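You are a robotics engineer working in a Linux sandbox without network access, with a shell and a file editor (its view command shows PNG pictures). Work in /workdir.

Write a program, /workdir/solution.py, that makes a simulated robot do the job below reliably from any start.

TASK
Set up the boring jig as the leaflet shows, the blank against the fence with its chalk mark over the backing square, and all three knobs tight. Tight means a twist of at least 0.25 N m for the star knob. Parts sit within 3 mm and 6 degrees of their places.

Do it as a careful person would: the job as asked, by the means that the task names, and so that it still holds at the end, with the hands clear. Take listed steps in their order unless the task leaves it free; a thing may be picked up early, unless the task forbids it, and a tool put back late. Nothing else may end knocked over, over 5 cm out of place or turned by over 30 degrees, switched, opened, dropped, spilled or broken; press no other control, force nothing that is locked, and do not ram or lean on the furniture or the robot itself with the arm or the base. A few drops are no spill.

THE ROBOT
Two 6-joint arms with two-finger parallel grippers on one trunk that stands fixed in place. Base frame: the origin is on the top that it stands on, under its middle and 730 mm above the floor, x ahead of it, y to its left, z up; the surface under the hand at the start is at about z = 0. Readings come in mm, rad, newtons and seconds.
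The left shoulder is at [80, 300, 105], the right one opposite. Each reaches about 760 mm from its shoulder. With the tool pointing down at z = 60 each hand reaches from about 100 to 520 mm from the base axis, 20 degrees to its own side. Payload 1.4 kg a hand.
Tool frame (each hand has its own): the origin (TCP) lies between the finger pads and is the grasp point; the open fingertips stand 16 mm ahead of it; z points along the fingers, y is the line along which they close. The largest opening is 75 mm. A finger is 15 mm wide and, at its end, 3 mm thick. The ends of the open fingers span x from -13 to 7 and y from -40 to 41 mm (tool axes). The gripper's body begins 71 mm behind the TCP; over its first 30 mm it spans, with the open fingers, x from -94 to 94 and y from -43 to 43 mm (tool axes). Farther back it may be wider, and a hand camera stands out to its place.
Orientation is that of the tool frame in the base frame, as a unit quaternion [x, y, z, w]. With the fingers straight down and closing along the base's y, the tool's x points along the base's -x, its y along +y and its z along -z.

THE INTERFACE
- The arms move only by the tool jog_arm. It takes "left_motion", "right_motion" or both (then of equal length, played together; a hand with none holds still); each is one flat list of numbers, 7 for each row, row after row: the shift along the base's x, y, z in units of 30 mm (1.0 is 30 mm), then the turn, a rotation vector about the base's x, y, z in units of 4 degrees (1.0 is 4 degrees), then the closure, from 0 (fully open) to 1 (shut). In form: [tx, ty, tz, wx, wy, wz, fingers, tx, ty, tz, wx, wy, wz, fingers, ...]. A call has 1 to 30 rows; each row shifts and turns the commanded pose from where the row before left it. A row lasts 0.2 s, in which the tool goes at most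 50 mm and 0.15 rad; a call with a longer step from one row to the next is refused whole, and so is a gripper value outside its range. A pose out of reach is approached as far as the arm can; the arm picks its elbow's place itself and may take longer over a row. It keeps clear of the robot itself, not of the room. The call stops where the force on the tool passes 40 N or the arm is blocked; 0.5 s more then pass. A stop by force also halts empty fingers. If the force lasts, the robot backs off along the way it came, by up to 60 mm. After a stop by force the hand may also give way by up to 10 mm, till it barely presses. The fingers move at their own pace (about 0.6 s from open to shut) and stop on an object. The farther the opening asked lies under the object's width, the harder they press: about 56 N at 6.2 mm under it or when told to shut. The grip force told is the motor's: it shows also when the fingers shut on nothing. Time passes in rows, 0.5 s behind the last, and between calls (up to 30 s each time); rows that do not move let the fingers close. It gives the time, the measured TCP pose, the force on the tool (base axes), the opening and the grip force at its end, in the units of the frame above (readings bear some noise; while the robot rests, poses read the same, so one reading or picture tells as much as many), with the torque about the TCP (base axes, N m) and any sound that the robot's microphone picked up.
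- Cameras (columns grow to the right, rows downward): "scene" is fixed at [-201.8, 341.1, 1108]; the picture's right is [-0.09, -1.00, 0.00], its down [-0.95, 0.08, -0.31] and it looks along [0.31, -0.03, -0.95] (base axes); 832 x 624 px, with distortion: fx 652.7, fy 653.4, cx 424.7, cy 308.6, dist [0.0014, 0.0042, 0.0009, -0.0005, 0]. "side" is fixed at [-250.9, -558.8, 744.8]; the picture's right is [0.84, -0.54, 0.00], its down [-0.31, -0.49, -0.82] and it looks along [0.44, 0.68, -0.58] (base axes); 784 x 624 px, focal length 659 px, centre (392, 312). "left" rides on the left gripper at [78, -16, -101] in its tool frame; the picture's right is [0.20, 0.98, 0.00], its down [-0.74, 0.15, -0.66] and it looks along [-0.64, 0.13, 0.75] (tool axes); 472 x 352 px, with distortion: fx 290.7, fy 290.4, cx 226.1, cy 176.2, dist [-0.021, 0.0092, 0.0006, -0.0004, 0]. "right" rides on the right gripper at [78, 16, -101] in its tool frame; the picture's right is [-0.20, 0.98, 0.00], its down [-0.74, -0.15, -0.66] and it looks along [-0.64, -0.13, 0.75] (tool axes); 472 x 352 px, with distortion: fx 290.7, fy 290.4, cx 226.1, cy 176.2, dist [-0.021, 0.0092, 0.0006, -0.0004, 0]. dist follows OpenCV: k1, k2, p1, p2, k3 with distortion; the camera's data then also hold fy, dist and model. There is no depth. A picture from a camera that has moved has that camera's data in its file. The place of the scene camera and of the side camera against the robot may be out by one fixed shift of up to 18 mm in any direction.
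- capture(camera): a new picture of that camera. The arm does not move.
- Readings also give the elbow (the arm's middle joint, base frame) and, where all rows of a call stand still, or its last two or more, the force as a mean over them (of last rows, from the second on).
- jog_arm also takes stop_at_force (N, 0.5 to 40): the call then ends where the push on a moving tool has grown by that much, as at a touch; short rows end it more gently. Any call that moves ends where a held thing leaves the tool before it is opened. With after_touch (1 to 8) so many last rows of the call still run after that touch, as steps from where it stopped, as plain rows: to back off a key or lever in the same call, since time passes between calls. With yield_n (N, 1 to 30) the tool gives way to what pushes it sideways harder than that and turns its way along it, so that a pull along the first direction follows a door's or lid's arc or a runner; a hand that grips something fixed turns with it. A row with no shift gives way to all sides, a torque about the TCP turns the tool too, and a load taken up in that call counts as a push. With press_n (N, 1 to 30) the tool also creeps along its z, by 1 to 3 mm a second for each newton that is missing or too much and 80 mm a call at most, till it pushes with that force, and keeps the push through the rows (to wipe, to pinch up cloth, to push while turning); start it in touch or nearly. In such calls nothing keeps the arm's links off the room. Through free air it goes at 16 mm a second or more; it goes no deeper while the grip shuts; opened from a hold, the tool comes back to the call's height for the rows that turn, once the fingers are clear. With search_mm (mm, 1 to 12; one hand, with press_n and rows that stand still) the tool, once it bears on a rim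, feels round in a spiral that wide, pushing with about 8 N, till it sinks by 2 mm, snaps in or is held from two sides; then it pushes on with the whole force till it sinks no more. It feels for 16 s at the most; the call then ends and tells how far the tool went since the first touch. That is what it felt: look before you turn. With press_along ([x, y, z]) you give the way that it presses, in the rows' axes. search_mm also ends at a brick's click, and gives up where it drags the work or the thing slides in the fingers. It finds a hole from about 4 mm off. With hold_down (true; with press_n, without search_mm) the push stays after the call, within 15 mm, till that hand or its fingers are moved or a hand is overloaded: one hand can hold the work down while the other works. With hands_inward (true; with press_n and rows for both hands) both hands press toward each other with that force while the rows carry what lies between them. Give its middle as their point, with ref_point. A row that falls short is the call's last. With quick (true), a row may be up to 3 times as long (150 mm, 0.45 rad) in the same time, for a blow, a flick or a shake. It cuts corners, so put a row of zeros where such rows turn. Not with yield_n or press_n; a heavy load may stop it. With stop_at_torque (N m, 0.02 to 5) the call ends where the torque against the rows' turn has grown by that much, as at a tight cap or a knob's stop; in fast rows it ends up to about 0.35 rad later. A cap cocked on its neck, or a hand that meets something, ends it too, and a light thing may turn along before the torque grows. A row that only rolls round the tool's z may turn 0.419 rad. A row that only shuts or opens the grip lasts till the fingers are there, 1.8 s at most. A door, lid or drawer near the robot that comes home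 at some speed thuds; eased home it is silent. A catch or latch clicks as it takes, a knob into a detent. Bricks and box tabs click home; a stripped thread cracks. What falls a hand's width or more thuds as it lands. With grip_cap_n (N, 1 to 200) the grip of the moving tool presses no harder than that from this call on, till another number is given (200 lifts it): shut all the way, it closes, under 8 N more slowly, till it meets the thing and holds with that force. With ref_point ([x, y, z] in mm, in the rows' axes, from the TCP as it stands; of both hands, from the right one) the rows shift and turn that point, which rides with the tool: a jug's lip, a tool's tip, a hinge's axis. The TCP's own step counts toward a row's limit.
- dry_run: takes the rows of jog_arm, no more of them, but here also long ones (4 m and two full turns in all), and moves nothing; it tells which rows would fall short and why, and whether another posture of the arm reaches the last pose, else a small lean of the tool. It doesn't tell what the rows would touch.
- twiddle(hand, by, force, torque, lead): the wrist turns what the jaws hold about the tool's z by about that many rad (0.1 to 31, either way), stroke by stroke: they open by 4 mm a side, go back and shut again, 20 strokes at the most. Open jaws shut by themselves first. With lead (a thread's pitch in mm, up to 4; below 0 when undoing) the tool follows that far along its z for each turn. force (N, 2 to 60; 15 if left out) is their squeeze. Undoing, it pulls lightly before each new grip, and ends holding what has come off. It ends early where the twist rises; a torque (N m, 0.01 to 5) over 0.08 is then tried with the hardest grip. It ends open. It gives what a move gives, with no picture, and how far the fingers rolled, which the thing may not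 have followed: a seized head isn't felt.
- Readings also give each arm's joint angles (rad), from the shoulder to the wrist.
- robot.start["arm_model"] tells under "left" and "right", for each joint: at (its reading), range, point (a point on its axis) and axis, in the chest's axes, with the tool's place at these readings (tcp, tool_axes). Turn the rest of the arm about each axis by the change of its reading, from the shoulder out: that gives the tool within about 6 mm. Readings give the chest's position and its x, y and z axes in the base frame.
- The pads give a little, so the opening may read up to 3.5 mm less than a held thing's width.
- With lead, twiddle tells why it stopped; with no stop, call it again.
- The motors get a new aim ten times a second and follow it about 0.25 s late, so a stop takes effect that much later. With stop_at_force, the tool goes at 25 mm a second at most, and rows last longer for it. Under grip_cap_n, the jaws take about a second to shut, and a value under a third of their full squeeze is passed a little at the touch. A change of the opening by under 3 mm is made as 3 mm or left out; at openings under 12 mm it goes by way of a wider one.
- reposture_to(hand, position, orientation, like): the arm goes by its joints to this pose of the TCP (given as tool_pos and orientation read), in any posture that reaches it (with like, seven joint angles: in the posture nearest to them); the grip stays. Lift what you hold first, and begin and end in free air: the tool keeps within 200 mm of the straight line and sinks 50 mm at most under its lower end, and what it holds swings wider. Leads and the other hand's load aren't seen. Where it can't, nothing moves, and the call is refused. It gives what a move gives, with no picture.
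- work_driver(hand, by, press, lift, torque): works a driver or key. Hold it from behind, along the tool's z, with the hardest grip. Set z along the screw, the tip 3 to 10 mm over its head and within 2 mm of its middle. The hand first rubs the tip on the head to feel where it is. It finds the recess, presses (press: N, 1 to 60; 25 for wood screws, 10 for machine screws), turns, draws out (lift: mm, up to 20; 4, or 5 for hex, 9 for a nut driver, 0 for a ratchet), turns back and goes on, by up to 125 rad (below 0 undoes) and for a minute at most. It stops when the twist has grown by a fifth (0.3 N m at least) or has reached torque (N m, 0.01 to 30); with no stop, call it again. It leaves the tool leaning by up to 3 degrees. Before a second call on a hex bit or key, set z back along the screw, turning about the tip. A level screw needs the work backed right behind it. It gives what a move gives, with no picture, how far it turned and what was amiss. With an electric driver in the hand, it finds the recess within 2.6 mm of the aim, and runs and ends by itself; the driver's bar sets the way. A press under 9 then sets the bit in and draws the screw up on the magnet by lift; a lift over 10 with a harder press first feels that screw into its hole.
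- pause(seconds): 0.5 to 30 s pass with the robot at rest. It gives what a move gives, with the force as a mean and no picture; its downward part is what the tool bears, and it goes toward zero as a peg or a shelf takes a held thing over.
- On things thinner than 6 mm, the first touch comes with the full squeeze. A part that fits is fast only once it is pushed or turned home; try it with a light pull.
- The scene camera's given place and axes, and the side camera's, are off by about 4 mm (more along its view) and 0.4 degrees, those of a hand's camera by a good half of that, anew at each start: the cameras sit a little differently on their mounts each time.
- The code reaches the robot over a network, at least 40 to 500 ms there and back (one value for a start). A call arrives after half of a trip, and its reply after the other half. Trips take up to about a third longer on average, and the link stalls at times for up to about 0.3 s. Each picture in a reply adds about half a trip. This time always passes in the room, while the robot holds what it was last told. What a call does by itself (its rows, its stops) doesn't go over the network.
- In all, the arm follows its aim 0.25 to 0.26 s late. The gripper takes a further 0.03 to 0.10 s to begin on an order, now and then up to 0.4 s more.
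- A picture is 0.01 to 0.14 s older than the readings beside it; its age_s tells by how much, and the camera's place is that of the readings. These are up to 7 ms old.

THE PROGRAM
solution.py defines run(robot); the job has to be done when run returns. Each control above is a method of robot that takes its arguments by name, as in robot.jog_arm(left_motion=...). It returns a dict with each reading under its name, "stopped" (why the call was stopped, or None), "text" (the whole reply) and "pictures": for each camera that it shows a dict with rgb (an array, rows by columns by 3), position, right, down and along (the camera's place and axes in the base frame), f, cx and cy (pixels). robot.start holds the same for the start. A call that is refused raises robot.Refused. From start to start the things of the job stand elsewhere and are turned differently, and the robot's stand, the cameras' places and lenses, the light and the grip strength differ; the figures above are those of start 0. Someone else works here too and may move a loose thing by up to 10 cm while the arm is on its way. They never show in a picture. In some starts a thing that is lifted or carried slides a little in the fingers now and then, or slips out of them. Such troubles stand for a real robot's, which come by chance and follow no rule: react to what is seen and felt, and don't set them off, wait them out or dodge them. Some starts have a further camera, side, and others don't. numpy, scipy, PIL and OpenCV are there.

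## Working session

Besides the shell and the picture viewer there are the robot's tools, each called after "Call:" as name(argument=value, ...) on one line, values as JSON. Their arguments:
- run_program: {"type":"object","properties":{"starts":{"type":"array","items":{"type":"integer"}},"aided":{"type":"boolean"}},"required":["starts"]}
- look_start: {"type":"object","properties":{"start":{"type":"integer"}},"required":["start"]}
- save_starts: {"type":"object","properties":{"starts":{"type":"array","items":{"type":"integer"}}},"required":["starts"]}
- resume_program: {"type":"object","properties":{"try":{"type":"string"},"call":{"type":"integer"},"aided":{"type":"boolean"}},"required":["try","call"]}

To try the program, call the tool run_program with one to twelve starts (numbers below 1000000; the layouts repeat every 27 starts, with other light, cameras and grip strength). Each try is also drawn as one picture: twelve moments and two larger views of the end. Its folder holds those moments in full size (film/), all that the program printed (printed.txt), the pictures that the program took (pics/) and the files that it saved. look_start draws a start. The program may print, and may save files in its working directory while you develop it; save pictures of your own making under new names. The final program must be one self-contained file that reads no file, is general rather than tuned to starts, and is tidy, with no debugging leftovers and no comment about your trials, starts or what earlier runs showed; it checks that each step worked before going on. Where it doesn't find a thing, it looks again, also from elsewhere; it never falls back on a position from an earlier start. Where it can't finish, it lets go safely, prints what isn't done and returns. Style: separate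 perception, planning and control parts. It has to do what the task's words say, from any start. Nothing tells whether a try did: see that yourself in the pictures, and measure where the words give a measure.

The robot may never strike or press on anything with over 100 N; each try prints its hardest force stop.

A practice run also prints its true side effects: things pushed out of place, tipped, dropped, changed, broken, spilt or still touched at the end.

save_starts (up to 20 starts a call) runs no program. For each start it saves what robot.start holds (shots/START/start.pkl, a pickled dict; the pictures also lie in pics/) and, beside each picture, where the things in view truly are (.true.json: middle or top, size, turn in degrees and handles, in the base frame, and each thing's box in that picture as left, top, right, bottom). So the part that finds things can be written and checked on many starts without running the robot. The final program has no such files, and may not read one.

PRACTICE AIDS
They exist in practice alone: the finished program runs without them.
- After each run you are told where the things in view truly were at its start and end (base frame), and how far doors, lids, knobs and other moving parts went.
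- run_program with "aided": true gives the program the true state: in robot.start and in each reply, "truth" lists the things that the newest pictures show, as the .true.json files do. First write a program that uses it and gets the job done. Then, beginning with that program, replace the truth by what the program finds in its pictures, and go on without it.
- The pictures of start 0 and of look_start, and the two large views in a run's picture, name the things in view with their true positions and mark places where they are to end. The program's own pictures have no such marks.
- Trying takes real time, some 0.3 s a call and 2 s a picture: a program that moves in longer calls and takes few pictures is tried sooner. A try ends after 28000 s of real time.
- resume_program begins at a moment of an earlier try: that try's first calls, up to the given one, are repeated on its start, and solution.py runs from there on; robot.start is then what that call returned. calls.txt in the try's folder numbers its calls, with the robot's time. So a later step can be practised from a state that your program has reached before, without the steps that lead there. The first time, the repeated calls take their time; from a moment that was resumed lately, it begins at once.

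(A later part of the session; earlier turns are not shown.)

```bash
cd /workdir && sed -n 312,326p src/8_planning.py; cat src/9_arm.py
```

```text
                                + 0.15 * np.abs(q - arm.joints).sum(), q))
        for cost, q in sorted(options, key=lambda option: option[0]):
            eye = apply(arm.model.tool(q), mount[:3, 3])
            if (not any(solid.hides(eye, point[None], 1)[0] for solid in blockers)
                    and self.clearance(arm, q, FULL_OPENING, solids, other_arm=False) > margin):
                yield cost, q

    def calibration_poses(self, arm, count=9):
        """Joint poses that show the base and differ from each other as much as they can."""
        base = self.world.base
        options = [option for spot in ((-70, 0), (0, -10), (70, 0))
                   for option in self.viewpoints(arm, apply(base.T, (*spot, 0)), (220, 280), (0, 15, -15, 30, 45), 36,
                                                 self.world.things) if option[0] < 3.4 and option[1][1] > -0.7]
        if not options:
            return []
# ======================================================================================
# Control: one arm
# ======================================================================================

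class Trouble(Exception):
    """A step did not work out; it may be tried again."""


class OutOfReach(Trouble):
    """The arm cannot get to a pose."""


class Arm:
    """Moves one arm by true tool poses and keeps its latest readings."""
    SHAKE = np.array([.6, .5, -.5, .5, .5, .5]) * DEG

    def __init__(self, robot, side):
        self.robot, self.side, self.sign = robot, side, SIDES[side]
        self.model = ArmModel(self.sign)
        self.slack, self.swing = 0., robot.start[side + "_joint angles"][0]
        self.read(robot.start)
        self.aim = self.read_pose
        self.trim, self.lessons = np.zeros(6), 0
        self.asked_opening = FULL_OPENING
        self.load, self.held, self.width = None, None, 0.

    def read(self, reply):
        """Takes in a reply; the tool's position refines the joint angles, which come coarsely rounded."""
        self.posture = [float(angle) for angle in reply[self.side + "_joint angles"]]
        q = np.delete(self.posture, 2)
        slopes = position_slopes(q, self.sign)
        miss = reply[self.side + "_tool_pos"] - link_frames(q, self.sign)[6][:3, 3]
        q = q + slopes.T @ np.linalg.solve(slopes @ slopes.T + 1e4 * np.eye(3), miss)
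        self.read_pose = link_frames(q, self.sign)[6]
        play = self.model.SWING_PLAY
        self.slack, self.swing = np.clip(self.slack - (q[0] - self.swing), -play, play), q[0]
        self.joints = q + np.r_[self.slack, np.zeros(5)]
        self.opening = reply[self.side + "_opening"]
        self.force = np.array(reply[self.side + "_contact_force"])
        self.torque = np.array(reply[self.side + "_torque"])
        self.reply = reply  #DEV

    @property
    def tool(self):
        return self.model.tool(self.joints)

    @property
    def load_points(self):
        """Points on the held thing in the tool frame, or None."""
        return self.load and apply(self.held, self.load.kind.points)

    def hold(self, thing, T):
        """Notes that the fingers have closed on a thing, which lies at T in the tool frame."""
        self.load, self.held, self.width = thing, T, self.opening

    @property
    def aim_joints(self):
        q = solve_joints(self.aim, self.sign)
        return self.joints if q is None else q

    def joints_for(self, T):
        q = self.model.joints_for(T)
        if q is None:
            raise OutOfReach("a pose is out of reach")
        return q

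    def rows(self, path, opening):
        """The motion argument that leads from the present aim through joint poses, and the aim that it ends at."""
        rows, aim = [], self.aim
        for q in path:
            T = link_frames(q, self.sign)[6]
            step, aim = difference(T, aim), T
            rows += [*step[3:] / 30, *step[:3] / (4 * DEG), 1 - opening / FULL_OPENING]
        return {self.side + "_motion": [float(value) for value in rows]}, aim

    def may_reach(self, above, q, opening):
        """Asks the robot whether its guard lets the arm come down to a pose."""
        over = np.r_[above[0], 0, 1.6, 1.45, np.pi / 2, above[5]]
        path = np.vstack([np.linspace(self.aim_joints, over, 5)[1:], np.linspace(over, above, 4)[1:],
                          np.linspace(above, q + (q - above) * 0.1, 3)[1:]])
        answer = self.robot.dry_run(**self.rows(path, opening)[0])
        log('    dry run', answer["text"][:90])  #DEV
        return f" {len(path)} (" not in answer["text"]

    def play(self, path, **options):
        """Sends the arm through joint poses, one to a row; tells whether it ran to the end."""
        for first in range(0, len(path), 30):
            part, start = path[first:first + 30], self.aim_joints
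            motion, aim = self.rows(part, self.asked_opening)
            try:
                reply = self.robot.jog_arm(**motion, **options)
            except self.robot.Refused as refusal:
                raise Trouble(f"a move was refused ({refusal})") from refusal
            self.read(reply)
            done = not reply["stopped"] and distance(aim, self.read_pose) < 25
            if done:
                self.aim = aim
            elif "measured one" in (reply["stopped"] or ""):
                self.aim = self.read_pose
            else:  # the aim has stayed on the path, as far along it as the arm got
                trail = np.vstack([np.linspace(a, b, 10) for a, b in zip([start, *part], part)])
                q = min(trail, key=lambda q: np.linalg.norm(q - self.trim - self.joints))
                self.aim = link_frames(q, self.sign)[6]
            if not done: log('   stopped:', reply["stopped"], distance(aim, self.read_pose), self.force)  #DEV
            if self.load and self.opening < self.width - 6:
                raise Trouble(f"the {self.load.kind.name} has slipped")
            if not done:
                return False
        return True

    def arrive(self, path):
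        """Plays a path and ends it with a fading shake, so that friction and play leave the joints at their aims."""
        done = self.play(path[:-1] + [path[-1] + self.SHAKE * (-1) ** k * (1 - k / 6) for k in range(7)])
        self.slack, self.joints = 0., np.r_[self.swing, self.joints[1:]]
        return done

    def travel(self, waypoints):
        """Moves through joint waypoints in free air."""
        path, start = [], self.aim_joints
        for q in waypoints:
            q = q + self.trim
            probes = [link_frames(start + (q - start) * k / 8, self.sign)[6] for k in range(9)]
            steps = np.array([difference(b, a) for a, b in zip(probes, probes[1:])])
            longest = max(np.linalg.norm(steps[:, 3:], axis=1).max() / 34,
                          np.linalg.norm(steps[:, :3], axis=1).max() / 0.115)
            path += list(np.linspace(start, q, int(8 * longest) + 2)[1:])
            start = q
        if not self.arrive(path):
            self.rest()
            raise Trouble("the arm was stopped on its way")
        log('    travel', len(path), (self.aim - self.read_pose)[:3, 3])  #DEV
        self.lessons = 0
        self.learn(waypoints[-1])

    def learn(self, goal):
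        """Trims the aims by what the joints are short of a goal in free air, more warily each time."""
        if distance(self.aim, self.read_pose) > (12 if self.load and self.load.kind is FENCE else 7.5):
            self.trim, self.lessons = np.zeros(6), 0
            self.rest()
        else:
            change = (goal - self.joints) * max(1 / (self.lessons + 1.6), 0.25)
            self.trim = np.clip(self.trim + np.clip(change, -0.6 * DEG, 0.6 * DEG), -1.5 * DEG, 1.5 * DEG)
            self.lessons += 1

    def rest(self):
        """Commands the pose that the arm is in, so that the aim is known again."""
        log('   adrift', (self.aim - self.read_pose)[:3, 3], self.force)  #DEV
        self.aim = self.read_pose
        with contextlib.suppress(self.robot.Refused):
            self.read(self.robot.reposture_to(
                hand=self.side, position=self.aim[:3, 3].tolist(), like=self.posture,
                orientation=Rotation.from_matrix(self.aim[:3, :3]).as_quat().tolist()))
            log('   rested', (self.aim - self.read_pose)[:3, 3])  #DEV

    def aims(self, poses):
        return [self.joints_for(T) + self.trim for T in poses]

    def line(self, T, pace):
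        """The joint aims along a straight line from where the tool is to T."""
        start = self.tool
        step = difference(T, start)
        count = int(max(np.linalg.norm(step[3:]) / pace, np.linalg.norm(step[:3]) / 0.1)) + 1
        return self.aims(nudged(start, step * k / count) for k in range(1, count + 1))

    def glide(self, T, pace=10., **options):
        """Moves the tool along a straight line; tells whether it ran to the end."""
        return self.play(self.line(T, pace), **options)

    def lift(self, height, pace=10.):
        """Raises the tool straight by a height, or as far as the arm reaches."""
        for height in np.arange(height, 0, -2):
            with contextlib.suppress(OutOfReach):
                return self.glide(shifted(self.tool, UP * height), pace)

    def ease(self, T, pace=10.):
        return self.arrive(self.line(T, pace))

    def settle(self, T, tolerance=0.7, tries=3):
        """Brings the tool to T in free air."""
        for _ in range(tries):
            self.ease(T)
            miss = (T - self.tool)[:3, 3]
            log('    settle', miss, np.degrees(self.trim))  #DEV
            self.learn(self.joints_for(T))
            if np.linalg.norm(miss * (1, 1, 0.5)) < tolerance:
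                break

    def creep(self, T, tolerance=1.3):
        """Brings the tool to T and makes up what it is short by plain steps, which friction keeps from overshooting."""
        self.ease(T)
        aim = T
        for _ in range(3):
            miss = (T - self.tool)[:3, 3]
            log('    creep', miss, self.force)  #DEV
            if np.linalg.norm(miss) < tolerance:
                break
            aim = shifted(aim, np.clip(miss, -2.5, 2.5))
            self.play(self.aims([aim]))

    def lifts_freely(self):
        """Pulls upward lightly; tells whether the hand rose, and stops pulling if it did not."""
        before = self.tool
        self.lift(7, 4)
        log('    pull', (self.tool - before)[:3, 3], self.force, self.torque[2], self.opening)  #DEV
        if (self.tool - before)[2, 3] > 2.7:
            return True
        self.glide(before)
        return False

    def grip(self, opening):
        if opening != self.asked_opening:
            self.asked_opening = float(np.clip(opening, 0, FULL_OPENING))
            self.play([self.aim_joints])
```

```bash
cd /workdir && cat src/A_skills.py
```

```text
# ======================================================================================
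# Control: going and looking
# ======================================================================================

class Scout:
    """Moves the arms through free air and looks at things."""

    def __init__(self, robot):
        self.robot = robot
        self.world = World()
        self.arms = [Arm(robot, side) for side in SIDES]
        self.eyes = Eyes(robot, self.arms, self.world)
        self.planner = Planner(self.arms, self.world)
        for arm in self.arms:
            arm.model.mount = inverse(arm.read_pose) @ camera_pose(robot.start["pictures"][arm.side])

    def route(self, arm, goal):
        return self.planner.route(arm, goal, max(arm.opening, arm.asked_opening), arm.load_points)

    def go(self, arm, goal):
        """Travels to a joint pose; the other arm makes way if it has to."""
        path = self.route(arm, goal) if self.planner.apart(arm, goal) > 40 else None
        if path is None:
            self.park(self.planner.other(arm))
            path = self.route(arm, goal)
        if path is None or self.planner.apart(arm, goal) < 15:
            raise Trouble("there is no free way for the arm")
        arm.travel(path)

    def park(self, arm, choice=0):
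        poses = self.planner.parking(arm)
        for goal in poses[choice:] + poses[:choice]:
            if np.abs(goal - arm.joints).max() < 0.05:
                return
            path = self.route(arm, goal)
            if path:
                return arm.travel(path)

    def open_wide(self, arm):
        """Opens the fingers fully, after rising as far as it takes for them to have room."""
        if arm.asked_opening < FULL_OPENING:
            arm.lift(self.planner.headroom(arm))
            arm.grip(FULL_OPENING)

    def view_from(self, arm, tool):
        """Takes the open hand to a pose and gives its camera's view."""
        self.open_wide(arm)
        self.go(arm, arm.joints_for(tool))
        return self.eyes.hand_view(arm)

    def prepare(self, arm):
        """Calibrates an arm before its first work; tells whether that was needed."""
        if arm.model.calibrated:
            return False
        self.open_wide(arm)
        shots = []
        for goal in self.planner.calibration_poses(arm):
            with contextlib.suppress(Trouble):
                self.go(arm, goal)
                shots.append(self.eyes.shot(arm))
        if not shots or not self.eyes.calibrate(arm, shots):
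            raise Trouble(f"the {arm.side} hand's camera did not find the base")
        return True

    def views_of(self, point, subject=None):
        """Hand camera views of a point from one viewpoint after another, each unlike those before it."""
        def effort(arm):
            return np.linalg.norm(point[:2] - shoulder(arm.sign)[:2]) + (0 if arm.model.calibrated else 300)

        for arm in sorted(self.arms, key=effort):
            if arm.load is None and effort(arm) < 700 and next(self.planner.viewpoints(arm, point, left_out=[subject]), None):
                self.prepare(arm)
                self.open_wide(arm)
                tried = []
                for _, goal in self.planner.viewpoints(arm, point, left_out=[subject]):
                    eye = arm.model.tool(goal) @ arm.model.mount
                    if len(tried) < 4 and all(distance(eye, other) > 70 for other in tried):
                        tried.append(eye)
                        with contextlib.suppress(Trouble):
                            self.go(arm, goal)
                            yield self.eyes.hand_view(arm)

    def inspect(self, thing):
        """Looks closely at a loose thing; if no hand's camera gets a view of it, that is left to the hand that comes for it."""
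        views = 0
        for view in itertools.islice(self.views_of(thing.T[:3, 3], thing), 2):
            views += 1
            if self.eyes.study(view, thing):
                return
        if views:
            self.world.forget(thing)
            raise Trouble(f"the {thing.kind.name} is not where it was")

    def find_base(self, arm):
        """Seeks the base anew with the fixed cameras."""
        self.park(arm)
        for camera in self.eyes.corrections:
            seen = self.eyes.base_in(self.eyes.fixed_view(camera), self.world.base.T, 130)
            log('  find base', camera, None if seen is None else difference(seen, self.world.base.T))  #DEV
            if seen is not None:
                return self.world.set_base(levelled(seen, BASE_HEIGHT))
        raise Trouble("the base is not to be seen")

    def check(self, arm, part):
        """Makes sure by sight that a part is in its seat, and gives its pose; else it counts as loose again."""
        doubts = []
        for view in itertools.islice(itertools.chain([self.eyes.hand_view(arm)], self.views_of(part.T[:3, 3], part)), 3):
            seen = self.eyes.seen_at(view, part) if self.eyes.track_base(view) else None
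            snap(view, 'check', [(part.kind.shape, part.T)] + ([(part.kind.shape, seen.T)] if seen else []), self.eyes.blockers(part))  #DEV
            if seen and seen.support and in_place(seen.T, part.T, 4.5, 5):
                return seen.T
            doubts += [seen] if seen else []
        if len(doubts) > 1:
            part.T, part.seat = max(doubts, key=lambda seen: seen.support).T, None
            raise Trouble(f"the {part.kind.name} is not in its seat")
        return part.T


# ======================================================================================
# Control: handling things
# ======================================================================================

# Where to try a part that does not go in at once, round by round:
# shifted along and across the fingers' faces, and turned by so many mm at its ends.
PECKS = (((0, 0, 0), (0, 0, 0), (.9, 0, 0), (-.9, 0, 0)),
         ((0, 0, 0), (0, .9, 0), (0, -.9, 0), (0, 0, 1), (0, 0, -1), (1.7, 0, 0), (-1.7, 0, 0)),
         ((0, 0, 0), (1, 1, 0), (-1, -1, 0), (1, -1, 0), (-1, 1, 0)),
         ((0, 0, 0), (2.6, 0, 0), (-2.6, 0, 0), (0, 1.7, 0), (0, -1.7, 0), (0, 0, 1.8), (0, 0, -1.8)))
PRESS = 7  # how far the soft arm aims beyond what it is to touch


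class Hands(Scout):
    """Takes, puts, pushes and screws."""

    # ---- taking

    def come_over(self, arm, thing, tool, rise):
        """Brings the open hand over a tool pose at a thing and looks; gives that pose for where the thing then is."""
        before = thing.T
        self.planner.shunned.append(tool)
        view = self.view_from(arm, shifted(tool, UP * rise))
        if thing.seat is not None:
            if not self.eyes.track_base(view):
                self.find_base(arm)
                raise Trouble("the base does not show clearly")
        elif not self.eyes.study(view, thing):
            raise Trouble(f"the {thing.kind.name} is not under the hand")
        thing.T = nearest_alike(thing.kind, thing.T, before)
        if not in_place(thing.T, before, 12, 15):
            self.planner.shunned.pop()
            raise Trouble(f"the {thing.kind.name} has moved")
        return thing.T @ inverse(before) @ tool

    def come_down(self, arm, tool, rise, opening):
        """Lowers the fingers to a tool pose."""
        arm.grip(opening)
        arm.settle(shifted(tool, UP * rise * 0.6), 1, 2)
        arm.creep(tool)
        if distance(arm.tool, tool) > 3.5:
            arm.glide(shifted(tool, UP * rise))
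            raise Trouble("the fingers met something on their way down")

    def take(self, thing, plan):
        arm, grasp = plan.arm, plan.grasp
        rise = pick_rise(thing, thing.T @ grasp.T)
        tool = self.come_over(arm, thing, thing.T @ grasp.T, rise)
        self.come_down(arm, tool, rise, plan.opening)
        held = inverse(arm.tool) @ thing.T
        arm.grip(0)
        log('    gripped', arm.opening, grasp.width, arm.reply[arm.side + '_grip_force'])  #DEV
        if not -6.5 < arm.opening - grasp.width < 4.5:
            self.withdraw(arm, plan.opening, rise)
            raise Trouble(f"the fingers did not close on the {thing.kind.name}")
        self.planner.shunned.pop()
        self.world.forget(thing)
        arm.hold(thing, shifted(held, (0, inverse(grasp.T)[1, 3] - held[1, 3], 0)))
        arm.glide(shifted(tool, UP * rise))

    def withdraw(self, arm, opening, rise):
        """Opens a little, rises clear and opens fully."""
        arm.grip(opening)
        arm.lift(rise)
        self.open_wide(arm)

    # ---- putting

    def goal(self, plan, nudge=offset()):
        """The tool pose that brings the held thing to its stop, or to an offset from that."""
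        base = self.world.base.T
        return base @ nudged(plan.stop, nudge) @ inverse(plan.arm.held)

    def sight(self, plan, closely):
        """Looks at the base and, if closely, at how the thing lies in the fingers; tells whether the base showed."""
        arm = plan.arm
        kind, view = arm.load.kind, self.eyes.hand_view(arm)
        arm.load.T = arm.tool @ arm.held
        found = not plan.step.touch or self.eyes.track_base(view, arm.load.solids())
        if closely:
            fit = self.eyes.in_hand(view, arm)
            if fit.support > 0.3:
                arm.held = nearest_alike(kind, inverse(arm.tool) @ fit.T, arm.held)
        snap(view, 'sight' if found else 'lost', [(kind.shape, arm.tool @ arm.held), (BASE.shape, self.world.base.T)], self.world.fitted())  #DEV
        return found

    def hover(self, plan):
        """Brings the held thing over its place and looks, anew if the place turns out to be elsewhere."""
        arm, rise = plan.arm, UP * (plan.depth + LOOK_RISE)
        for _ in range(3):
            above = shifted(self.goal(plan), rise)
            if not in_place(arm.tool, above, 8, 8):
                self.go(arm, arm.joints_for(above))
            checkpoint(self, plan=plan)  #DEV
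            if not self.sight(plan, closely=True):
                self.find_base(arm)
            elif distance(shifted(self.goal(plan), rise), above) < 14:
                return
        raise Trouble(f"the place of the {arm.load.kind.name} does not show clearly")

    def above_touch(self, plan):
        """How far the held thing is above the height at which it can first touch."""
        return (plan.arm.tool - self.goal(plan))[2, 3] - plan.depth

    def take_as_touching(self, plan):
        """Moves the held thing along the camera's line of sight, which pictures leave open, so that it just touches."""
        arm = plan.arm
        ray = arm.tool[:3, :3] @ (arm.model.mount - arm.held)[:3, 3]
        arm.held = inverse(arm.tool) @ shifted(arm.tool @ arm.held, -ray * (self.above_touch(plan) + 0.2) / ray[2])

    def gauge(self, plan):
        """Sets the held thing down just beside its place, to learn by touch how it lies in the fingers."""
        arm, goal = plan.arm, self.goal(plan)
        beside = shifted(goal, UP * plan.depth + goal[:3, 1] * np.copysign(6, -goal[:3, 1] @ self.world.base.T[:3, 1]))
        arm.ease(shifted(beside, UP * 6))
        for press in (PRESS - 1, PRESS + 4):
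            arm.ease(shifted(beside, -UP * press), 4)
            log('    gauge', (arm.tool - beside)[:3, 3], arm.force)  #DEV
            if self.above_touch(plan) > 3 - press:
                self.take_as_touching(plan)
                break
        arm.glide(shifted(arm.tool, UP * 5))

    def enter(self, plan, spots, gauged):
        """Pecks at one spot after another until the held thing sinks in or its thread takes; tells whether it did."""
        arm = plan.arm
        for i, spot in enumerate(spots):
            def touch():
                goal = self.goal(plan, offset(yaw=spot[2] / plan.step.kind.shape.radius / DEG))
                return shifted(goal, spot[0] * np.cross(goal[:3, 1], UP) + spot[1] * goal[:3, 1] + UP * plan.depth)

            arm.settle(shifted(touch(), UP * 3.5), 0.6 if i else 1.5, 2)
            if not i:
                self.sight(plan, closely=False)
                if np.abs(arm.tool - touch())[:2, 3].max() > 0.5:
                    arm.settle(shifted(touch(), UP * 3.5), 0.6, 2)
            arm.ease(shifted(touch(), -UP * PRESS), 4)
            log('    peck', spot, (arm.tool - touch())[:3, 3], arm.force)  #DEV
            if gauged and self.above_touch(plan) > 0.6:
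                self.take_as_touching(plan)
            elif self.above_touch(plan) > 3:  # it has slid down in the fingers
                arm.held = inverse(arm.tool) @ shifted(arm.tool @ arm.held, -UP * self.above_touch(plan))
                return False
            elif plan.step.kind is KNOB:
                arm.play(arm.aims(swung(shifted(touch(), -UP * 4), (self.world.base.T @ plan.stop)[:3, 3], angle)
                                  for angle in np.linspace(0, plan.step.onward[-1][2], 13)[1:]), stop_at_torque=0.35)
                if not arm.lifts_freely():
                    return True
                continue
            elif self.above_touch(plan) < -min(2.5, plan.step.touch - plan.step.leeway):
                return True
            arm.glide(shifted(arm.tool, UP * 4))
        return False

    def lower(self, plan):
        """Lowers a thing that has entered its place; tells whether it came near enough to its seat."""
        arm, goal = plan.arm, self.goal(plan)
        for _ in range(int(plan.depth / 8) + 3):
            before = (arm.tool - goal)[2, 3]
            if before < 0.6:
                break
            arm.ease(shifted(goal, UP * max(before - 9, -3)), 4)
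            log('    lower', (arm.tool - goal)[:3, 3], arm.force)  #DEV
            if before - (arm.tool - goal)[2, 3] < min(2.5, 0.25 * before):
                break
        return self.above_touch(plan) + plan.step.touch < plan.step.leeway

    def let_go(self, arm, seat=None):
        """Leaves the held thing where it is, fitted at a seat or else loose."""
        thing, arm.load = arm.load, None
        thing.T, thing.seat = arm.tool @ arm.held if seat is None else self.world.base.T @ seat, seat
        self.world.things.append(thing)
        arm.lift(0.5)
        self.withdraw(arm, max(arm.width + 1.5, arm.opening + 1.5) + RELEASE, pick_rise(thing, arm.tool))

    def lay_down(self, plan):
        """Sets the held thing down loose at the plan's stop."""
        thing = plan.arm.load
        self.hover(plan)
        self.lower(plan)
        if self.above_touch(plan) > 9:
            self.planner.shunned.append(self.goal(plan))
            raise Trouble(f"the {thing.kind.name} does not come down")
        self.let_go(plan.arm)
        thing.T = pose((self.world.base.T @ plan.step.seat)[:3, :3], thing.T[:3, 3])

    def put(self, plan):
        """Brings the held thing to its seat, a knob onto the start of its thread, and lets go."""
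        arm, step, kind = plan.arm, plan.step, plan.step.kind
        gauged = kind.shape.radius < 60
        self.planner.shunned.append(self.goal(plan))
        for spots in PECKS:
            self.hover(plan)
            if gauged:
                self.gauge(plan)
            if self.enter(plan, spots, gauged) and (kind is KNOB or self.lower(plan)):
                break
            arm.ease(shifted(arm.tool, UP * (LOOK_RISE - self.above_touch(plan))))
        else:
            raise Trouble(f"the {kind.name} does not go into its place")
        self.planner.shunned.pop()
        if kind is KNOB:  # under a twist, the fingers come to lie on two lobes each
            closing = self.world.base.T[:3, :3].T @ arm.tool[:3, 1]
            yaw = np.arctan2(-closing[0], closing[1]) + (30 * DEG if arm.opening > 39 else 0)
            return self.let_go(arm, pose(rot_z(yaw), plan.stop[:3, 3]))
        last = offset()
        for last in step.onward:
            arm.glide(self.goal(plan, last), 2.5)
            log('    onward', difference(arm.tool, self.goal(plan, last))[3:], arm.force)  #DEV
        if kind is PIN:  # pushed outward, the pins leave the blank the most room
            arm.ease(self.goal(plan, offset(x=2.5 * np.sign(plan.stop[0, 3]), z=self.above_touch(plan) + plan.depth)))
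        end = nudged(plan.stop, last)
        self.let_go(arm, shifted(end, UP * (step.seat - end)[2, 3]))

    def free_hand(self, plan):
        """After a trouble: lays down what the hand still holds, or notes about where it fell."""
        arm, thing = plan.arm, plan.arm.load
        with contextlib.suppress(Trouble):
            arm.width = arm.opening
            if arm.opening > 1 and arm.lifts_freely():
                arm.lift(np.clip(LOOK_RISE - self.above_touch(plan), 0, 55))
                return self.lay_down(self.planner.way_back(plan))
        if arm.load:
            with contextlib.suppress(Trouble):
                at = (arm.tool @ arm.held)[:3, 3]
                fall = apply(arm.tool @ arm.held, thing.kind.points)[:, 2].min() - self.world.floors(at)[0]
                if arm.opening > 1:
                    arm.glide(shifted(arm.tool, -UP * (fall + 2)), stop_at_force=10)
                else:
                    arm.held = inverse(arm.tool) @ shifted(arm.tool @ arm.held, -UP * fall)
            self.let_go(arm)

    def carry(self, thing, plan, to_seat):
        """Takes a thing and puts it in its seat or lays it down; come what may, the hand ends empty."""
        try:
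            self.take(thing, plan)
            self.put(plan) if to_seat else self.lay_down(plan)
        finally:
            if plan.arm.load:
                log('FREE HAND', plan.arm.opening, repr(sys.exc_info()[1]))  #DEV
                self.free_hand(plan)

    # ---- pushing and screwing

    def push(self, thing, push, home=False):
        """Pushes a thing with shut fingers; if it is to go home, the aim goes on until they are past its way's end."""
        arm, before = push.arm, thing.T
        start = self.come_over(arm, thing, push.start, PUSH_RISE)
        shift = (thing.T @ inverse(before))[:3, :3] @ push.shift
        ahead = unit(shift)
        end = shifted(start, shift + PUSH_GAP * ahead)
        try:
            self.come_down(arm, start, PUSH_RISE, 0)
            arm.glide(shifted(end, ahead * 6 * home), 3)
            log('    pushed', (arm.tool - end)[:3, 3] @ ahead, arm.force)  #DEV
            for beyond in (7, 10, 13) if home else ():
                if (arm.tool - end)[:3, 3] @ ahead < 1.5:
                    arm.ease(shifted(end, ahead * beyond), 4)
                    log('    pushed', (arm.tool - end)[:3, 3] @ ahead, arm.force)  #DEV
            thing.T = shifted(thing.T, shift)
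            self.planner.shunned.pop()
            arm.glide(shifted(arm.tool, -ahead * 7))
            arm.lift(PUSH_RISE)
        finally:
            self.open_wide(arm)

    def push_home(self, part, seat):
        """Pushes a part on the base against the fence, again if a gap still shows."""
        for _ in range(3):
            shift = self.world.base.T[:3, 1] * max((seat - part.seat)[1, 3], 1)
            while True:
                push = self.planner.push(part, shift, asides=(0, 10, 20))
                if push is None:
                    raise Trouble(f"the fingers have no room to push the {part.kind.name}")
                if not self.prepare(push.arm):
                    break
            self.push(part, push, home=True)
            part.seat, part.T = seat, self.world.base.T @ seat
            seen = self.check(push.arm, part)
            gap = (seat - inverse(self.world.base.T) @ seen)[1, 3]
            log('  gap', gap)  #DEV
            if gap < 1.5:
                return
            part.seat = shifted(seat, (0, -gap, 0))
            part.T = self.world.base.T @ part.seat

    def tighten(self, knob, seat):
        """Runs a knob that is on its thread down to the seat and tightens it."""
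        while True:
            wrench = self.planner.wrench(knob)
            if wrench is None:
                raise Trouble("the wrist has no room to turn the star knob")
            arm, grasp, span = wrench
            if not self.prepare(arm):
                break
        log(' wrench', arm.side, grasp.pitch, np.degrees(span))  #DEV
        rise = pick_rise(knob, knob.T @ grasp.T)
        tool = self.come_over(arm, knob, knob.T @ grasp.T, rise)
        self.come_down(arm, tool, rise, KNOB_OPENING)
        screwing = Screwing(arm, tool, knob.T[:3, 3], span, (knob.seat - seat)[2, 3])
        try:
            screwing.finish()
        finally:
            knob.seat = nudged(knob.seat, offset(z=-screwing.sunk(screwing.turned), yaw=screwing.angle / DEG))
            knob.T = self.world.base.T @ knob.seat
            self.withdraw(arm, KNOB_OPENING, rise)


class Screwing:
    """Turns a knob down its stud stroke by stroke; angles count from the pose in which it is first gripped."""
    LOBE = 60 * DEG
    TIGHT = 0.6  # N m as read; the wrist's own friction makes up about 0.15 of it

    def __init__(self, arm, tool, centre, span, length):
        self.arm, self.tool, self.centre, self.length = arm, tool, centre, length
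        self.low, self.high = span
        self.angle = self.turned = 0.

    def sunk(self, turned):
        return min(turned / (2 * np.pi) * THREAD_PITCH, self.length)

    def swing(self, angle, holding, **options):
        """Turns the hand to an angle; tells whether it got there."""
        steps = np.linspace(0, angle - self.angle, int(abs(angle - self.angle) / 0.135) + 2)[1:]
        poses = [shifted(swung(self.tool, self.centre, self.angle + step), -UP * self.sunk(self.turned - holding * step))
                 for step in steps]
        done = self.arm.play(self.arm.aims(poses), **options)
        if not done:
            angle += turn_of(self.arm.tool[:3, :3] @ poses[-1][:3, :3].T)[2]
            angle += 2 * np.pi * (angle < self.low - 0.2)
        self.turned += holding * (self.angle - angle)
        self.angle = angle
        log('    swing', done, np.degrees(angle), self.turned / 2 / np.pi, (self.arm.tool - self.tool)[:3, 3], self.arm.torque[2], self.arm.opening)  #DEV
        return done

    def grip(self):
        """Goes back by whole lobes as far as the wrist can, and grips."""
        self.arm.grip(KNOB_OPENING)
        lobes = (self.high - self.angle + 0.02) // self.LOBE
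        if lobes > 0 and not self.swing(self.angle + lobes * self.LOBE, False):
            raise Trouble("the hand was stopped on its way round the star knob")
        if distance(self.arm.aim, self.arm.read_pose) > 7:
            self.arm.rest()
            self.swing(self.angle, False)
        self.arm.grip(0)
        if not 33 < self.arm.opening < 44:
            raise Trouble("the fingers did not close on the star knob")

    def finish(self):
        """Runs the knob down in long strokes until the twist rises, then tightens it in short steps."""
        self.grip()
        snug, twists = False, [0.]
        while self.turned < 2 * np.pi * (self.length / THREAD_PITCH + 3):
            if self.angle - self.low < 9 * DEG:
                self.grip()
            if snug:
                self.swing(self.angle - 7 * DEG, True)
                twists.append(self.arm.torque[2])
                if twists[-1] > self.TIGHT and twists[-2] > 0.7 * self.TIGHT:
                    return self.swing(self.angle + 4 * DEG, True)
                snug = len(twists) < 6 or max(twists[-3:]) > 0.3
            else:
                snug, twists = not self.swing(self.low, True, stop_at_torque=0.3), [0.]
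        raise Trouble("the star knob does not get tight")
```

```bash
cd /workdir && cat src/B_job.py; cat src/3_things.py
```

```text
# ======================================================================================
# Control: the job
# ======================================================================================

class Job:
    """Works through the leaflet."""
    ATTEMPTS = 7

    def __init__(self, robot):
        self.hands = Hands(robot)
        self.world, self.eyes, self.planner = self.hands.world, self.hands.eyes, self.hands.planner
        self.steps = leaflet_steps()
        self.parts = {}  # by step, the part that was last brought to it
        self.done = 0

    def first_views(self):
        """The views of the fixed cameras that show the base; if none does, the arms are moved out of their way."""
        eyes, world = self.eyes, self.world
        for choice in (None, 0, 6):
            for arm in self.hands.arms if choice is not None else ():
                self.hands.park(arm, choice)
            views = []
            for camera in eyes.fixed_cameras:
                view = eyes.fixed_view(camera, self.hands.robot.start["pictures"][camera] if choice is None else None)
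                seen = eyes.base_in(view, world.base and world.base.T)
                if seen is not None:
                    if world.base is None:
                        world.set_base(levelled(seen, BASE_HEIGHT))
                    eyes.register(camera, view, seen)
                    views.append(view)
            if views:
                return views
        raise Trouble("the base is not to be seen")

    def survey(self):
        """Finds the base, the leaflet and all parts, and calibrates the nearer arm."""
        eyes, world = self.eyes, self.world
        views = self.first_views()
        eyes.find_leaflet(views)
        for view in views:
            eyes.scan(view, eyes.missing())
        arm = min(self.hands.arms, key=lambda arm: np.linalg.norm(shoulder(arm.sign) - world.base.T[:3, 3] - (0, 60, 0)))
        self.persist(self.hands.prepare, arm)
        for view, _, _ in itertools.islice(self.outlooks(), len(views)):
            eyes.scan(view, STOCK)
        self.search([kind for kind in STOCK if kind is not HOLDER])
        log('survey', [(t.kind.name[-5:], *t.T[:3, 3].astype(int).tolist(), round(float(t.merit), 2)) for t in world.things], [k.name for k in eyes.missing()])  #DEV

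    def outlooks(self):
        """Views in which to seek, as (view, middle, radius): of the fixed cameras first, then of the hands."""
        base = self.world.base.T[:3, 3]
        for choice in (0, 6):
            for arm in self.hands.arms:
                if abs(shoulder(arm.sign)[1] - base[1]) < 520:
                    with contextlib.suppress(Trouble):
                        self.hands.park(arm, choice)
            for camera in self.eyes.corrections:
                yield self.eyes.fixed_view(camera), None, (310, 480)
        spots = ((-190, 0), (-190, -170), (-190, 170), (0, 260), (190, 260), (160, 0), (0, 0), (0, -280), (160, -280),
                 (-190, -340), (-190, 340), (0, 420))
        for place in self.eyes.hints() + [base + (*spot, -BASE_HEIGHT) for spot in spots]:
            with contextlib.suppress(Trouble):
                for view in itertools.islice(self.hands.views_of(place), 1):
                    yield view, place, 150

    def search(self, kinds):
        """Looks from one place after another until none of the kinds is missing."""
        def lacking():
            return [kind for kind in self.eyes.missing() if kind in kinds]

        self.eyes.glimpses.clear()
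        for view, middle, radius in self.outlooks() if lacking() else ():
            self.eyes.scan(view, self.eyes.missing(), middle, radius)
            self.eyes.scan(view, lacking(), middle, radius, thorough=True)
            snap(view, 'search', [(t.kind.shape, t.T) for t in self.world.things])  #DEV
            log('  search', [kind.name for kind in lacking()])  #DEV
            if not lacking():
                return

    def choose(self, kind):
        """The loose thing of a kind that promises the least trouble."""
        if not self.world.loose(kind):
            self.search([kind])
        if not self.world.loose(kind):
            raise Trouble(f"no {kind.name} is to be seen")
        thing = max(self.world.loose(kind), key=lambda thing: thing.T[2, 2] + thing.merit / 10 - 0.4 * thing.attempts)
        thing.attempts += 1
        return thing

    def bring(self, step):
        """Takes a part to its seat, by way of pushes and stopovers if one grasp does not do; gives the arm that did it."""
        hands = self.hands
        thing = self.parts[step] = self.choose(step.kind)
        for _ in range(8):
            hands.inspect(thing)
            move = self.planner.next_move(thing, step) or self.planner.haul(thing)
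            if move is None:
                raise Trouble(f"no grasp reaches the {step.kind.name}")
            log(' plan', move.arm.side, *((move.grasp.pitch, move.cost, move.opening, move.step is step, move.depth, move.stop[:3, 3]) if isinstance(move, Plan) else ('haul', move.shift)))  #DEV
            if hands.prepare(move.arm):
                continue
            if isinstance(move, Push):
                hands.push(thing, move)
                continue
            hands.carry(thing, move, to_seat=move.step is step)
            if thing.seat is not None:
                return move.arm
        raise Trouble(f"the {step.kind.name} does not get to its place")

    def fit(self, step):
        """Does what is left of a step, and checks it by the twist of a knob or else by sight."""
        part = self.parts.get(step)
        if step.kind is BLANK and part and part.seat is None and in_place(part.T, self.world.base.T @ step.seat, 14, 8):
            part.seat = inverse(self.world.base.T) @ levelled(part.T, BASE_HEIGHT + step.seat[2, 3])
        arm = self.bring(step) if part is None or part.seat is None else self.planner.nearest_arm(part)
        part = self.parts[step]
        if step.kind is KNOB:
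            self.hands.tighten(part, step.seat)
        elif step.kind is BLANK:
            self.hands.push_home(part, step.seat)
        else:
            self.hands.check(arm, part)

    def persist(self, action, subject):
        """Does something, anew after a trouble."""
        for attempts_left in reversed(range(self.ATTEMPTS)):
            try:
                return action(subject)
            except Trouble as trouble:
                log('TROUBLE', trouble)  #DEV
                if not attempts_left:
                    raise
                print(f"Trying again: {trouble}.")

    def work(self):
        if self.world.base is None:  #DEV
            self.survey()  #DEV
        #FINAL self.survey()
        for step in self.steps[self.done:]:
            if self.done in (SKIP(self) if callable(SKIP) else SKIP):  #DEV
                self.done += 1  #DEV
                continue  #DEV
            checkpoint(self.hands, done=self.done)  #DEV
            log('STEP', step.name)  #DEV
            self.planner.shunned.clear()
            self.persist(self.fit, step)
            self.done += 1

    def clear_hands(self):
        for arm in self.hands.arms:
            with contextlib.suppress(Trouble):
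                self.hands.open_wide(arm)
                if arm.model.calibrated:
                    self.hands.park(arm)


def run(robot):
    job = Job(robot)
    try:
        job.work()
        print("The jig is set up.")
    except Trouble as trouble:
        print(f"Stopped: {trouble}. Not done: {', '.join(step.name for step in job.steps[job.done:])}.")
    finally:
        job.clear_hands()
# ======================================================================================
# Models: the jig and its parts
# ======================================================================================

def line_edges(a, b, spacing=1.5):
    """Samples (point, direction) along a straight edge."""
    a, b = np.asarray(a, float), np.asarray(b, float)
    count = max(1, round(np.linalg.norm(b - a) / spacing))
    along = (np.arange(count)[:, None] + 0.5) / count
    return np.hstack([a + along * (b - a), np.tile(unit(b - a), (count, 1))])


def loop_edges(outline, z):
    points = raised(outline, z)
    return np.vstack([line_edges(a, b) for a, b in zip(points, np.roll(points, -1, 0))])


class Shape:
    """A rigid shape: prisms along z, with marks on them whose edges show in a picture."""

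    def __init__(self, prisms, marks=(), solids=None):
        self.prisms = prisms
        self.solids = solids or [Solid.prism(*prism) for prism in prisms]
        rims = [loop_edges(outline, z) for outline, *heights in prisms for z in heights]
        self.fixed_edges = np.vstack(rims + list(marks))
        self.corners = np.vstack([solid.corners for solid in self.solids] or [self.fixed_edges[:, :3]])
        self.radius = np.linalg.norm(self.corners, axis=1).max()

    def edges(self, eye):
        """Edge samples for an eye given in the shape's frame, with the upright edges of its contour."""
        found = [self.fixed_edges]
        for outline, bottom, top in self.prisms:
            sides, sight = np.roll(outline, -1, 0) - outline, eye[:2] - outline
            facing = sides[:, 1] * sight[:, 0] > sides[:, 0] * sight[:, 1]
            shown = np.ones(4, bool) if len(outline) == 4 else facing != np.roll(facing, 1)
            found += [line_edges((*p, bottom), (*p, top)) for p in outline[shown]]
        return np.vstack(found)


def block(length, width, height, marks=()):
    return Shape([(rectangle(length, width), -height / 2, height / 2)], marks)


def bore(radius, height, at=(0, 0)):
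    return [loop_edges(circle(radius, at), z) for z in (-height / 2, height / 2)]


def washer():
    """Its side mirrors the surroundings, so only the edges of its top count."""
    return Shape([], [loop_edges(circle(r), 1.5) for r in (12.1, 4.35)], [Solid.prism(circle(12), -1.5, 1.5)])


def star_knob():
    angles = np.arange(60) * 6 * DEG
    lobes = np.abs(np.cos(3 * angles)) ** 2.14
    outline = np.c_[np.cos(angles), np.sin(angles)] * (15 + 6 * lobes)[:, None]
    arms = [outline[(np.r_[-3:4, 27:34] + 10 * k) % 60] for k in range(3)]
    hub = (circle(10), -12, 0)
    solids = [Solid.prism(part, 0, 12) for part in arms + [circle(15)]] + [Solid.prism(*hub)]
    return Shape([(outline, 0, 12), hub], bore(4.2, 24) + bore(6.1, 24), solids)


BASE_HEIGHT, BASE_FEET = 38, 2
POCKET, HEEL_POCKET, CLAMP_STUD = (-30, 10), (35, -69), (35, -35)
FENCE_STUDS = ((-115, 53.4), (115, 53.4))
INNER_HOLES, OUTER_HOLES = ((-70.7, 10), (80.7, 10)), ((-105, 10), (115, 10))
STUD_TOPS = {FENCE_STUDS[0]: 40, FENCE_STUDS[1]: 40, CLAMP_STUD: 43}
MARK_OFFSET = -35.9
FINGER_NOTCHES = [Solid.box(xs, ys, (-BASE_HEIGHT, top)) for xs, ys, top in (
    ((-150, 150), (-90, 90), -12), ((-150, -43), (-90, 90), 0), ((-17, 150), (-90, 90), 0),
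    ((-43, -17), (-90, -33), 0), ((-43, -17), (53, 90), 0))]


def jig_base(outline=True):
    """The base, or only its studs and recesses; its frame lies on its top, with the fence's side toward +y."""
    a, b, c = 25.6, 13, 43
    half = np.array([(-a, -a), (-b, -a), (-b, -c), (b, -c), (b, -a), (a, -a)])
    recesses = [np.vstack([half, -half]) + POCKET, rectangle(37.3, 25.4, HEEL_POCKET)]
    recesses += [circle(5.8, hole) for hole in INNER_HOLES + OUTER_HOLES]
    studs = [(circle(4, stud, 16), 0, top) for stud, top in STUD_TOPS.items()]
    slab = [(rectangle(300, 180), BASE_FEET - BASE_HEIGHT, 0)] if outline else []
    return Shape(slab + studs, [loop_edges(r, 0) for r in recesses])


@dataclass(eq=False)
class Kind:
    """A kind of thing.

    colour: warmth, tint and lightness (see log_colour), each less that of the bench top.
    folds: how many turns about z leave it looking the same (0 for a round thing).
    rests: its usual resting poses on a flat top, as (rotation, height of its origin).
    """
    name: str
    shape: Shape
    colour: tuple
    folds: int
    rests: list = field(default_factory=list)

    def __post_init__(self):
        self.rests = [(R, -(self.shape.corners @ R[2]).min()) for R in [np.eye(3)] + self.rests]
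        self.width = np.ptp(self.shape.corners[:, :2], axis=0).min()
        self.points = np.vstack([solid.surface(8) for solid in self.shape.solids if self.shape.radius < 145]
                                or [self.shape.corners])


BASE = Kind("base", jig_base(), (.29, -.09, .12), 1)
BASE_DETAILS = jig_base(outline=False)
SQUARE = Kind("backing square", block(50, 50, 12), (.46, -.06, -.17), 4)
FENCE = Kind("fence", block(280, 40, 30, bore(4.5, 30, (-115, 0)) + bore(4.5, 30, (115, 0))), (.45, -.05, .03), 2)
WASHER = Kind("washer", washer(), (-.11, .045, -.1), 0)
KNOB = Kind("star knob", star_knob(), (-.07, .055, -1.12), 6, [rot_x(50 * DEG), rot_x(90 * DEG), rot_x(180 * DEG)])
PIN = Kind("stop pin", Shape([(circle(10), -2, 18), (circle(5), -18, -2)]), (-.8, .1, -.4), 0,
           [rot_x(90 * DEG), rot_x(180 * DEG)])
HEEL = Kind("heel block", block(36, 24, 26), (.21, -.07, .25), 2)
BLANK = Kind("blank", block(130, 46, 22, [loop_edges(circle(r, (MARK_OFFSET, 0), 36), 11) for r in (17.9, 20.1)]),
             (.27, .11, -.55), 1)
BAR = Kind("clamp bar", block(94, 28, 14, bore(4.5, 14)), (.85, .8, -.68), 2)
BOARD = Kind("knob board", block(160, 124, 15), (.23, .01, -.65), 2)
HOLDER = Kind("pin holder", block(90, 40, 20), (.24, .02, -.5), 2)
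LEAFLET = Kind("leaflet", block(420, 300, 2, [loop_edges(rectangle(114, 68, (126, -105)), 1)]), (-.05, .01, .35), 1,
               [rot_x(60 * DEG)])
LEAFLET_FOOT, BOARD_TOP, COLLAR_TOP = 7, 15, 23
# About the base's middle: the walls behind and to the left, and the next workplace with its own leaflet.
SURROUNDS = [Solid.box((470, 770), (-1500, 1500), (0, 1500)), Solid.box((-1000, 1500), (535, 835), (0, 1500)),
             Solid.box((-50, 470), (-1500, -464), (0, 42)), Solid.box((235, 470), (-1500, -585), (0, 280))]


@dataclass(eq=False)
class Thing:
    """A thing in the room. Once it is fitted to the jig, seat is its pose in the base's frame."""
    kind: Kind
    T: np.ndarray
    merit: float = 1.
    seat: np.ndarray = None
    attempts: int = 0

    def solids(self):
        return [solid.moved(self.T) for solid in self.kind.shape.solids]


class World:
    """What is known of the bench."""

    def __init__(self):
        self.base = None
        self.things = []
        self.walls = []

    def set_base(self, T):
        if self.base is None:
            self.base = Thing(BASE, T)
            self.things.append(self.base)
            self.walls = [solid.moved(pose(at=(*T[:2, 3], 0))) for solid in SURROUNDS]
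        self.base.T = T
        for thing in self.things:
            if thing.seat is not None:
                thing.T = T @ thing.seat

    def loose(self, kind):
        return [thing for thing in self.things if thing.kind is kind and thing.seat is None]

    def known_at(self, kind, T):
        """The things of a kind that are thought to take up a place."""
        return [thing for thing in self.things if thing.kind is kind and distance(thing.T, T) < 0.9 * kind.width]

    def forget(self, thing):
        if thing in self.things:
            self.things.remove(thing)

    def forget_within(self, thing):
        """Forgets the smaller loose things that were thought to be where this one is."""
        if thing in self.things and thing.kind is not HOLDER and thing.merit > 0.8:
            self.things = [other for other in self.things if other.seat is not None
                           or other.kind.shape.radius >= thing.kind.shape.radius
                           or thing.solids()[0].gap(other.T[:3, 3]) > -2]

    def solids(self, *left_out):
        return [solid for thing in self.things if thing not in left_out for solid in thing.solids()]

    def jig(self):
        """The base and the parts that are on it."""
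        return [thing for thing in self.things if thing is self.base or thing.seat is not None]

    def fitted(self):
        """The solids of the parts that are on the jig."""
        return [solid for thing in self.things if thing.seat is not None for solid in thing.solids()]

    def floors(self, point, reach=0):
        """The heights of the flat tops at or near a point, from the highest down to the bench."""
        tops = []
        for thing in self.things:
            if thing.kind in (BASE, BOARD) or (thing.kind in (FENCE, BLANK) and thing.seat is not None):
                slab = thing.solids()[0]
                if slab.gap(np.r_[point[:2], (slab.low + slab.high)[2] / 2]) < reach:
                    tops.append(BOARD_TOP if thing.kind is BOARD else BASE_HEIGHT + 2 * (
                        0 if thing is self.base else thing.kind.rests[0][1]))
        return sorted(tops, reverse=True) + [0]
```

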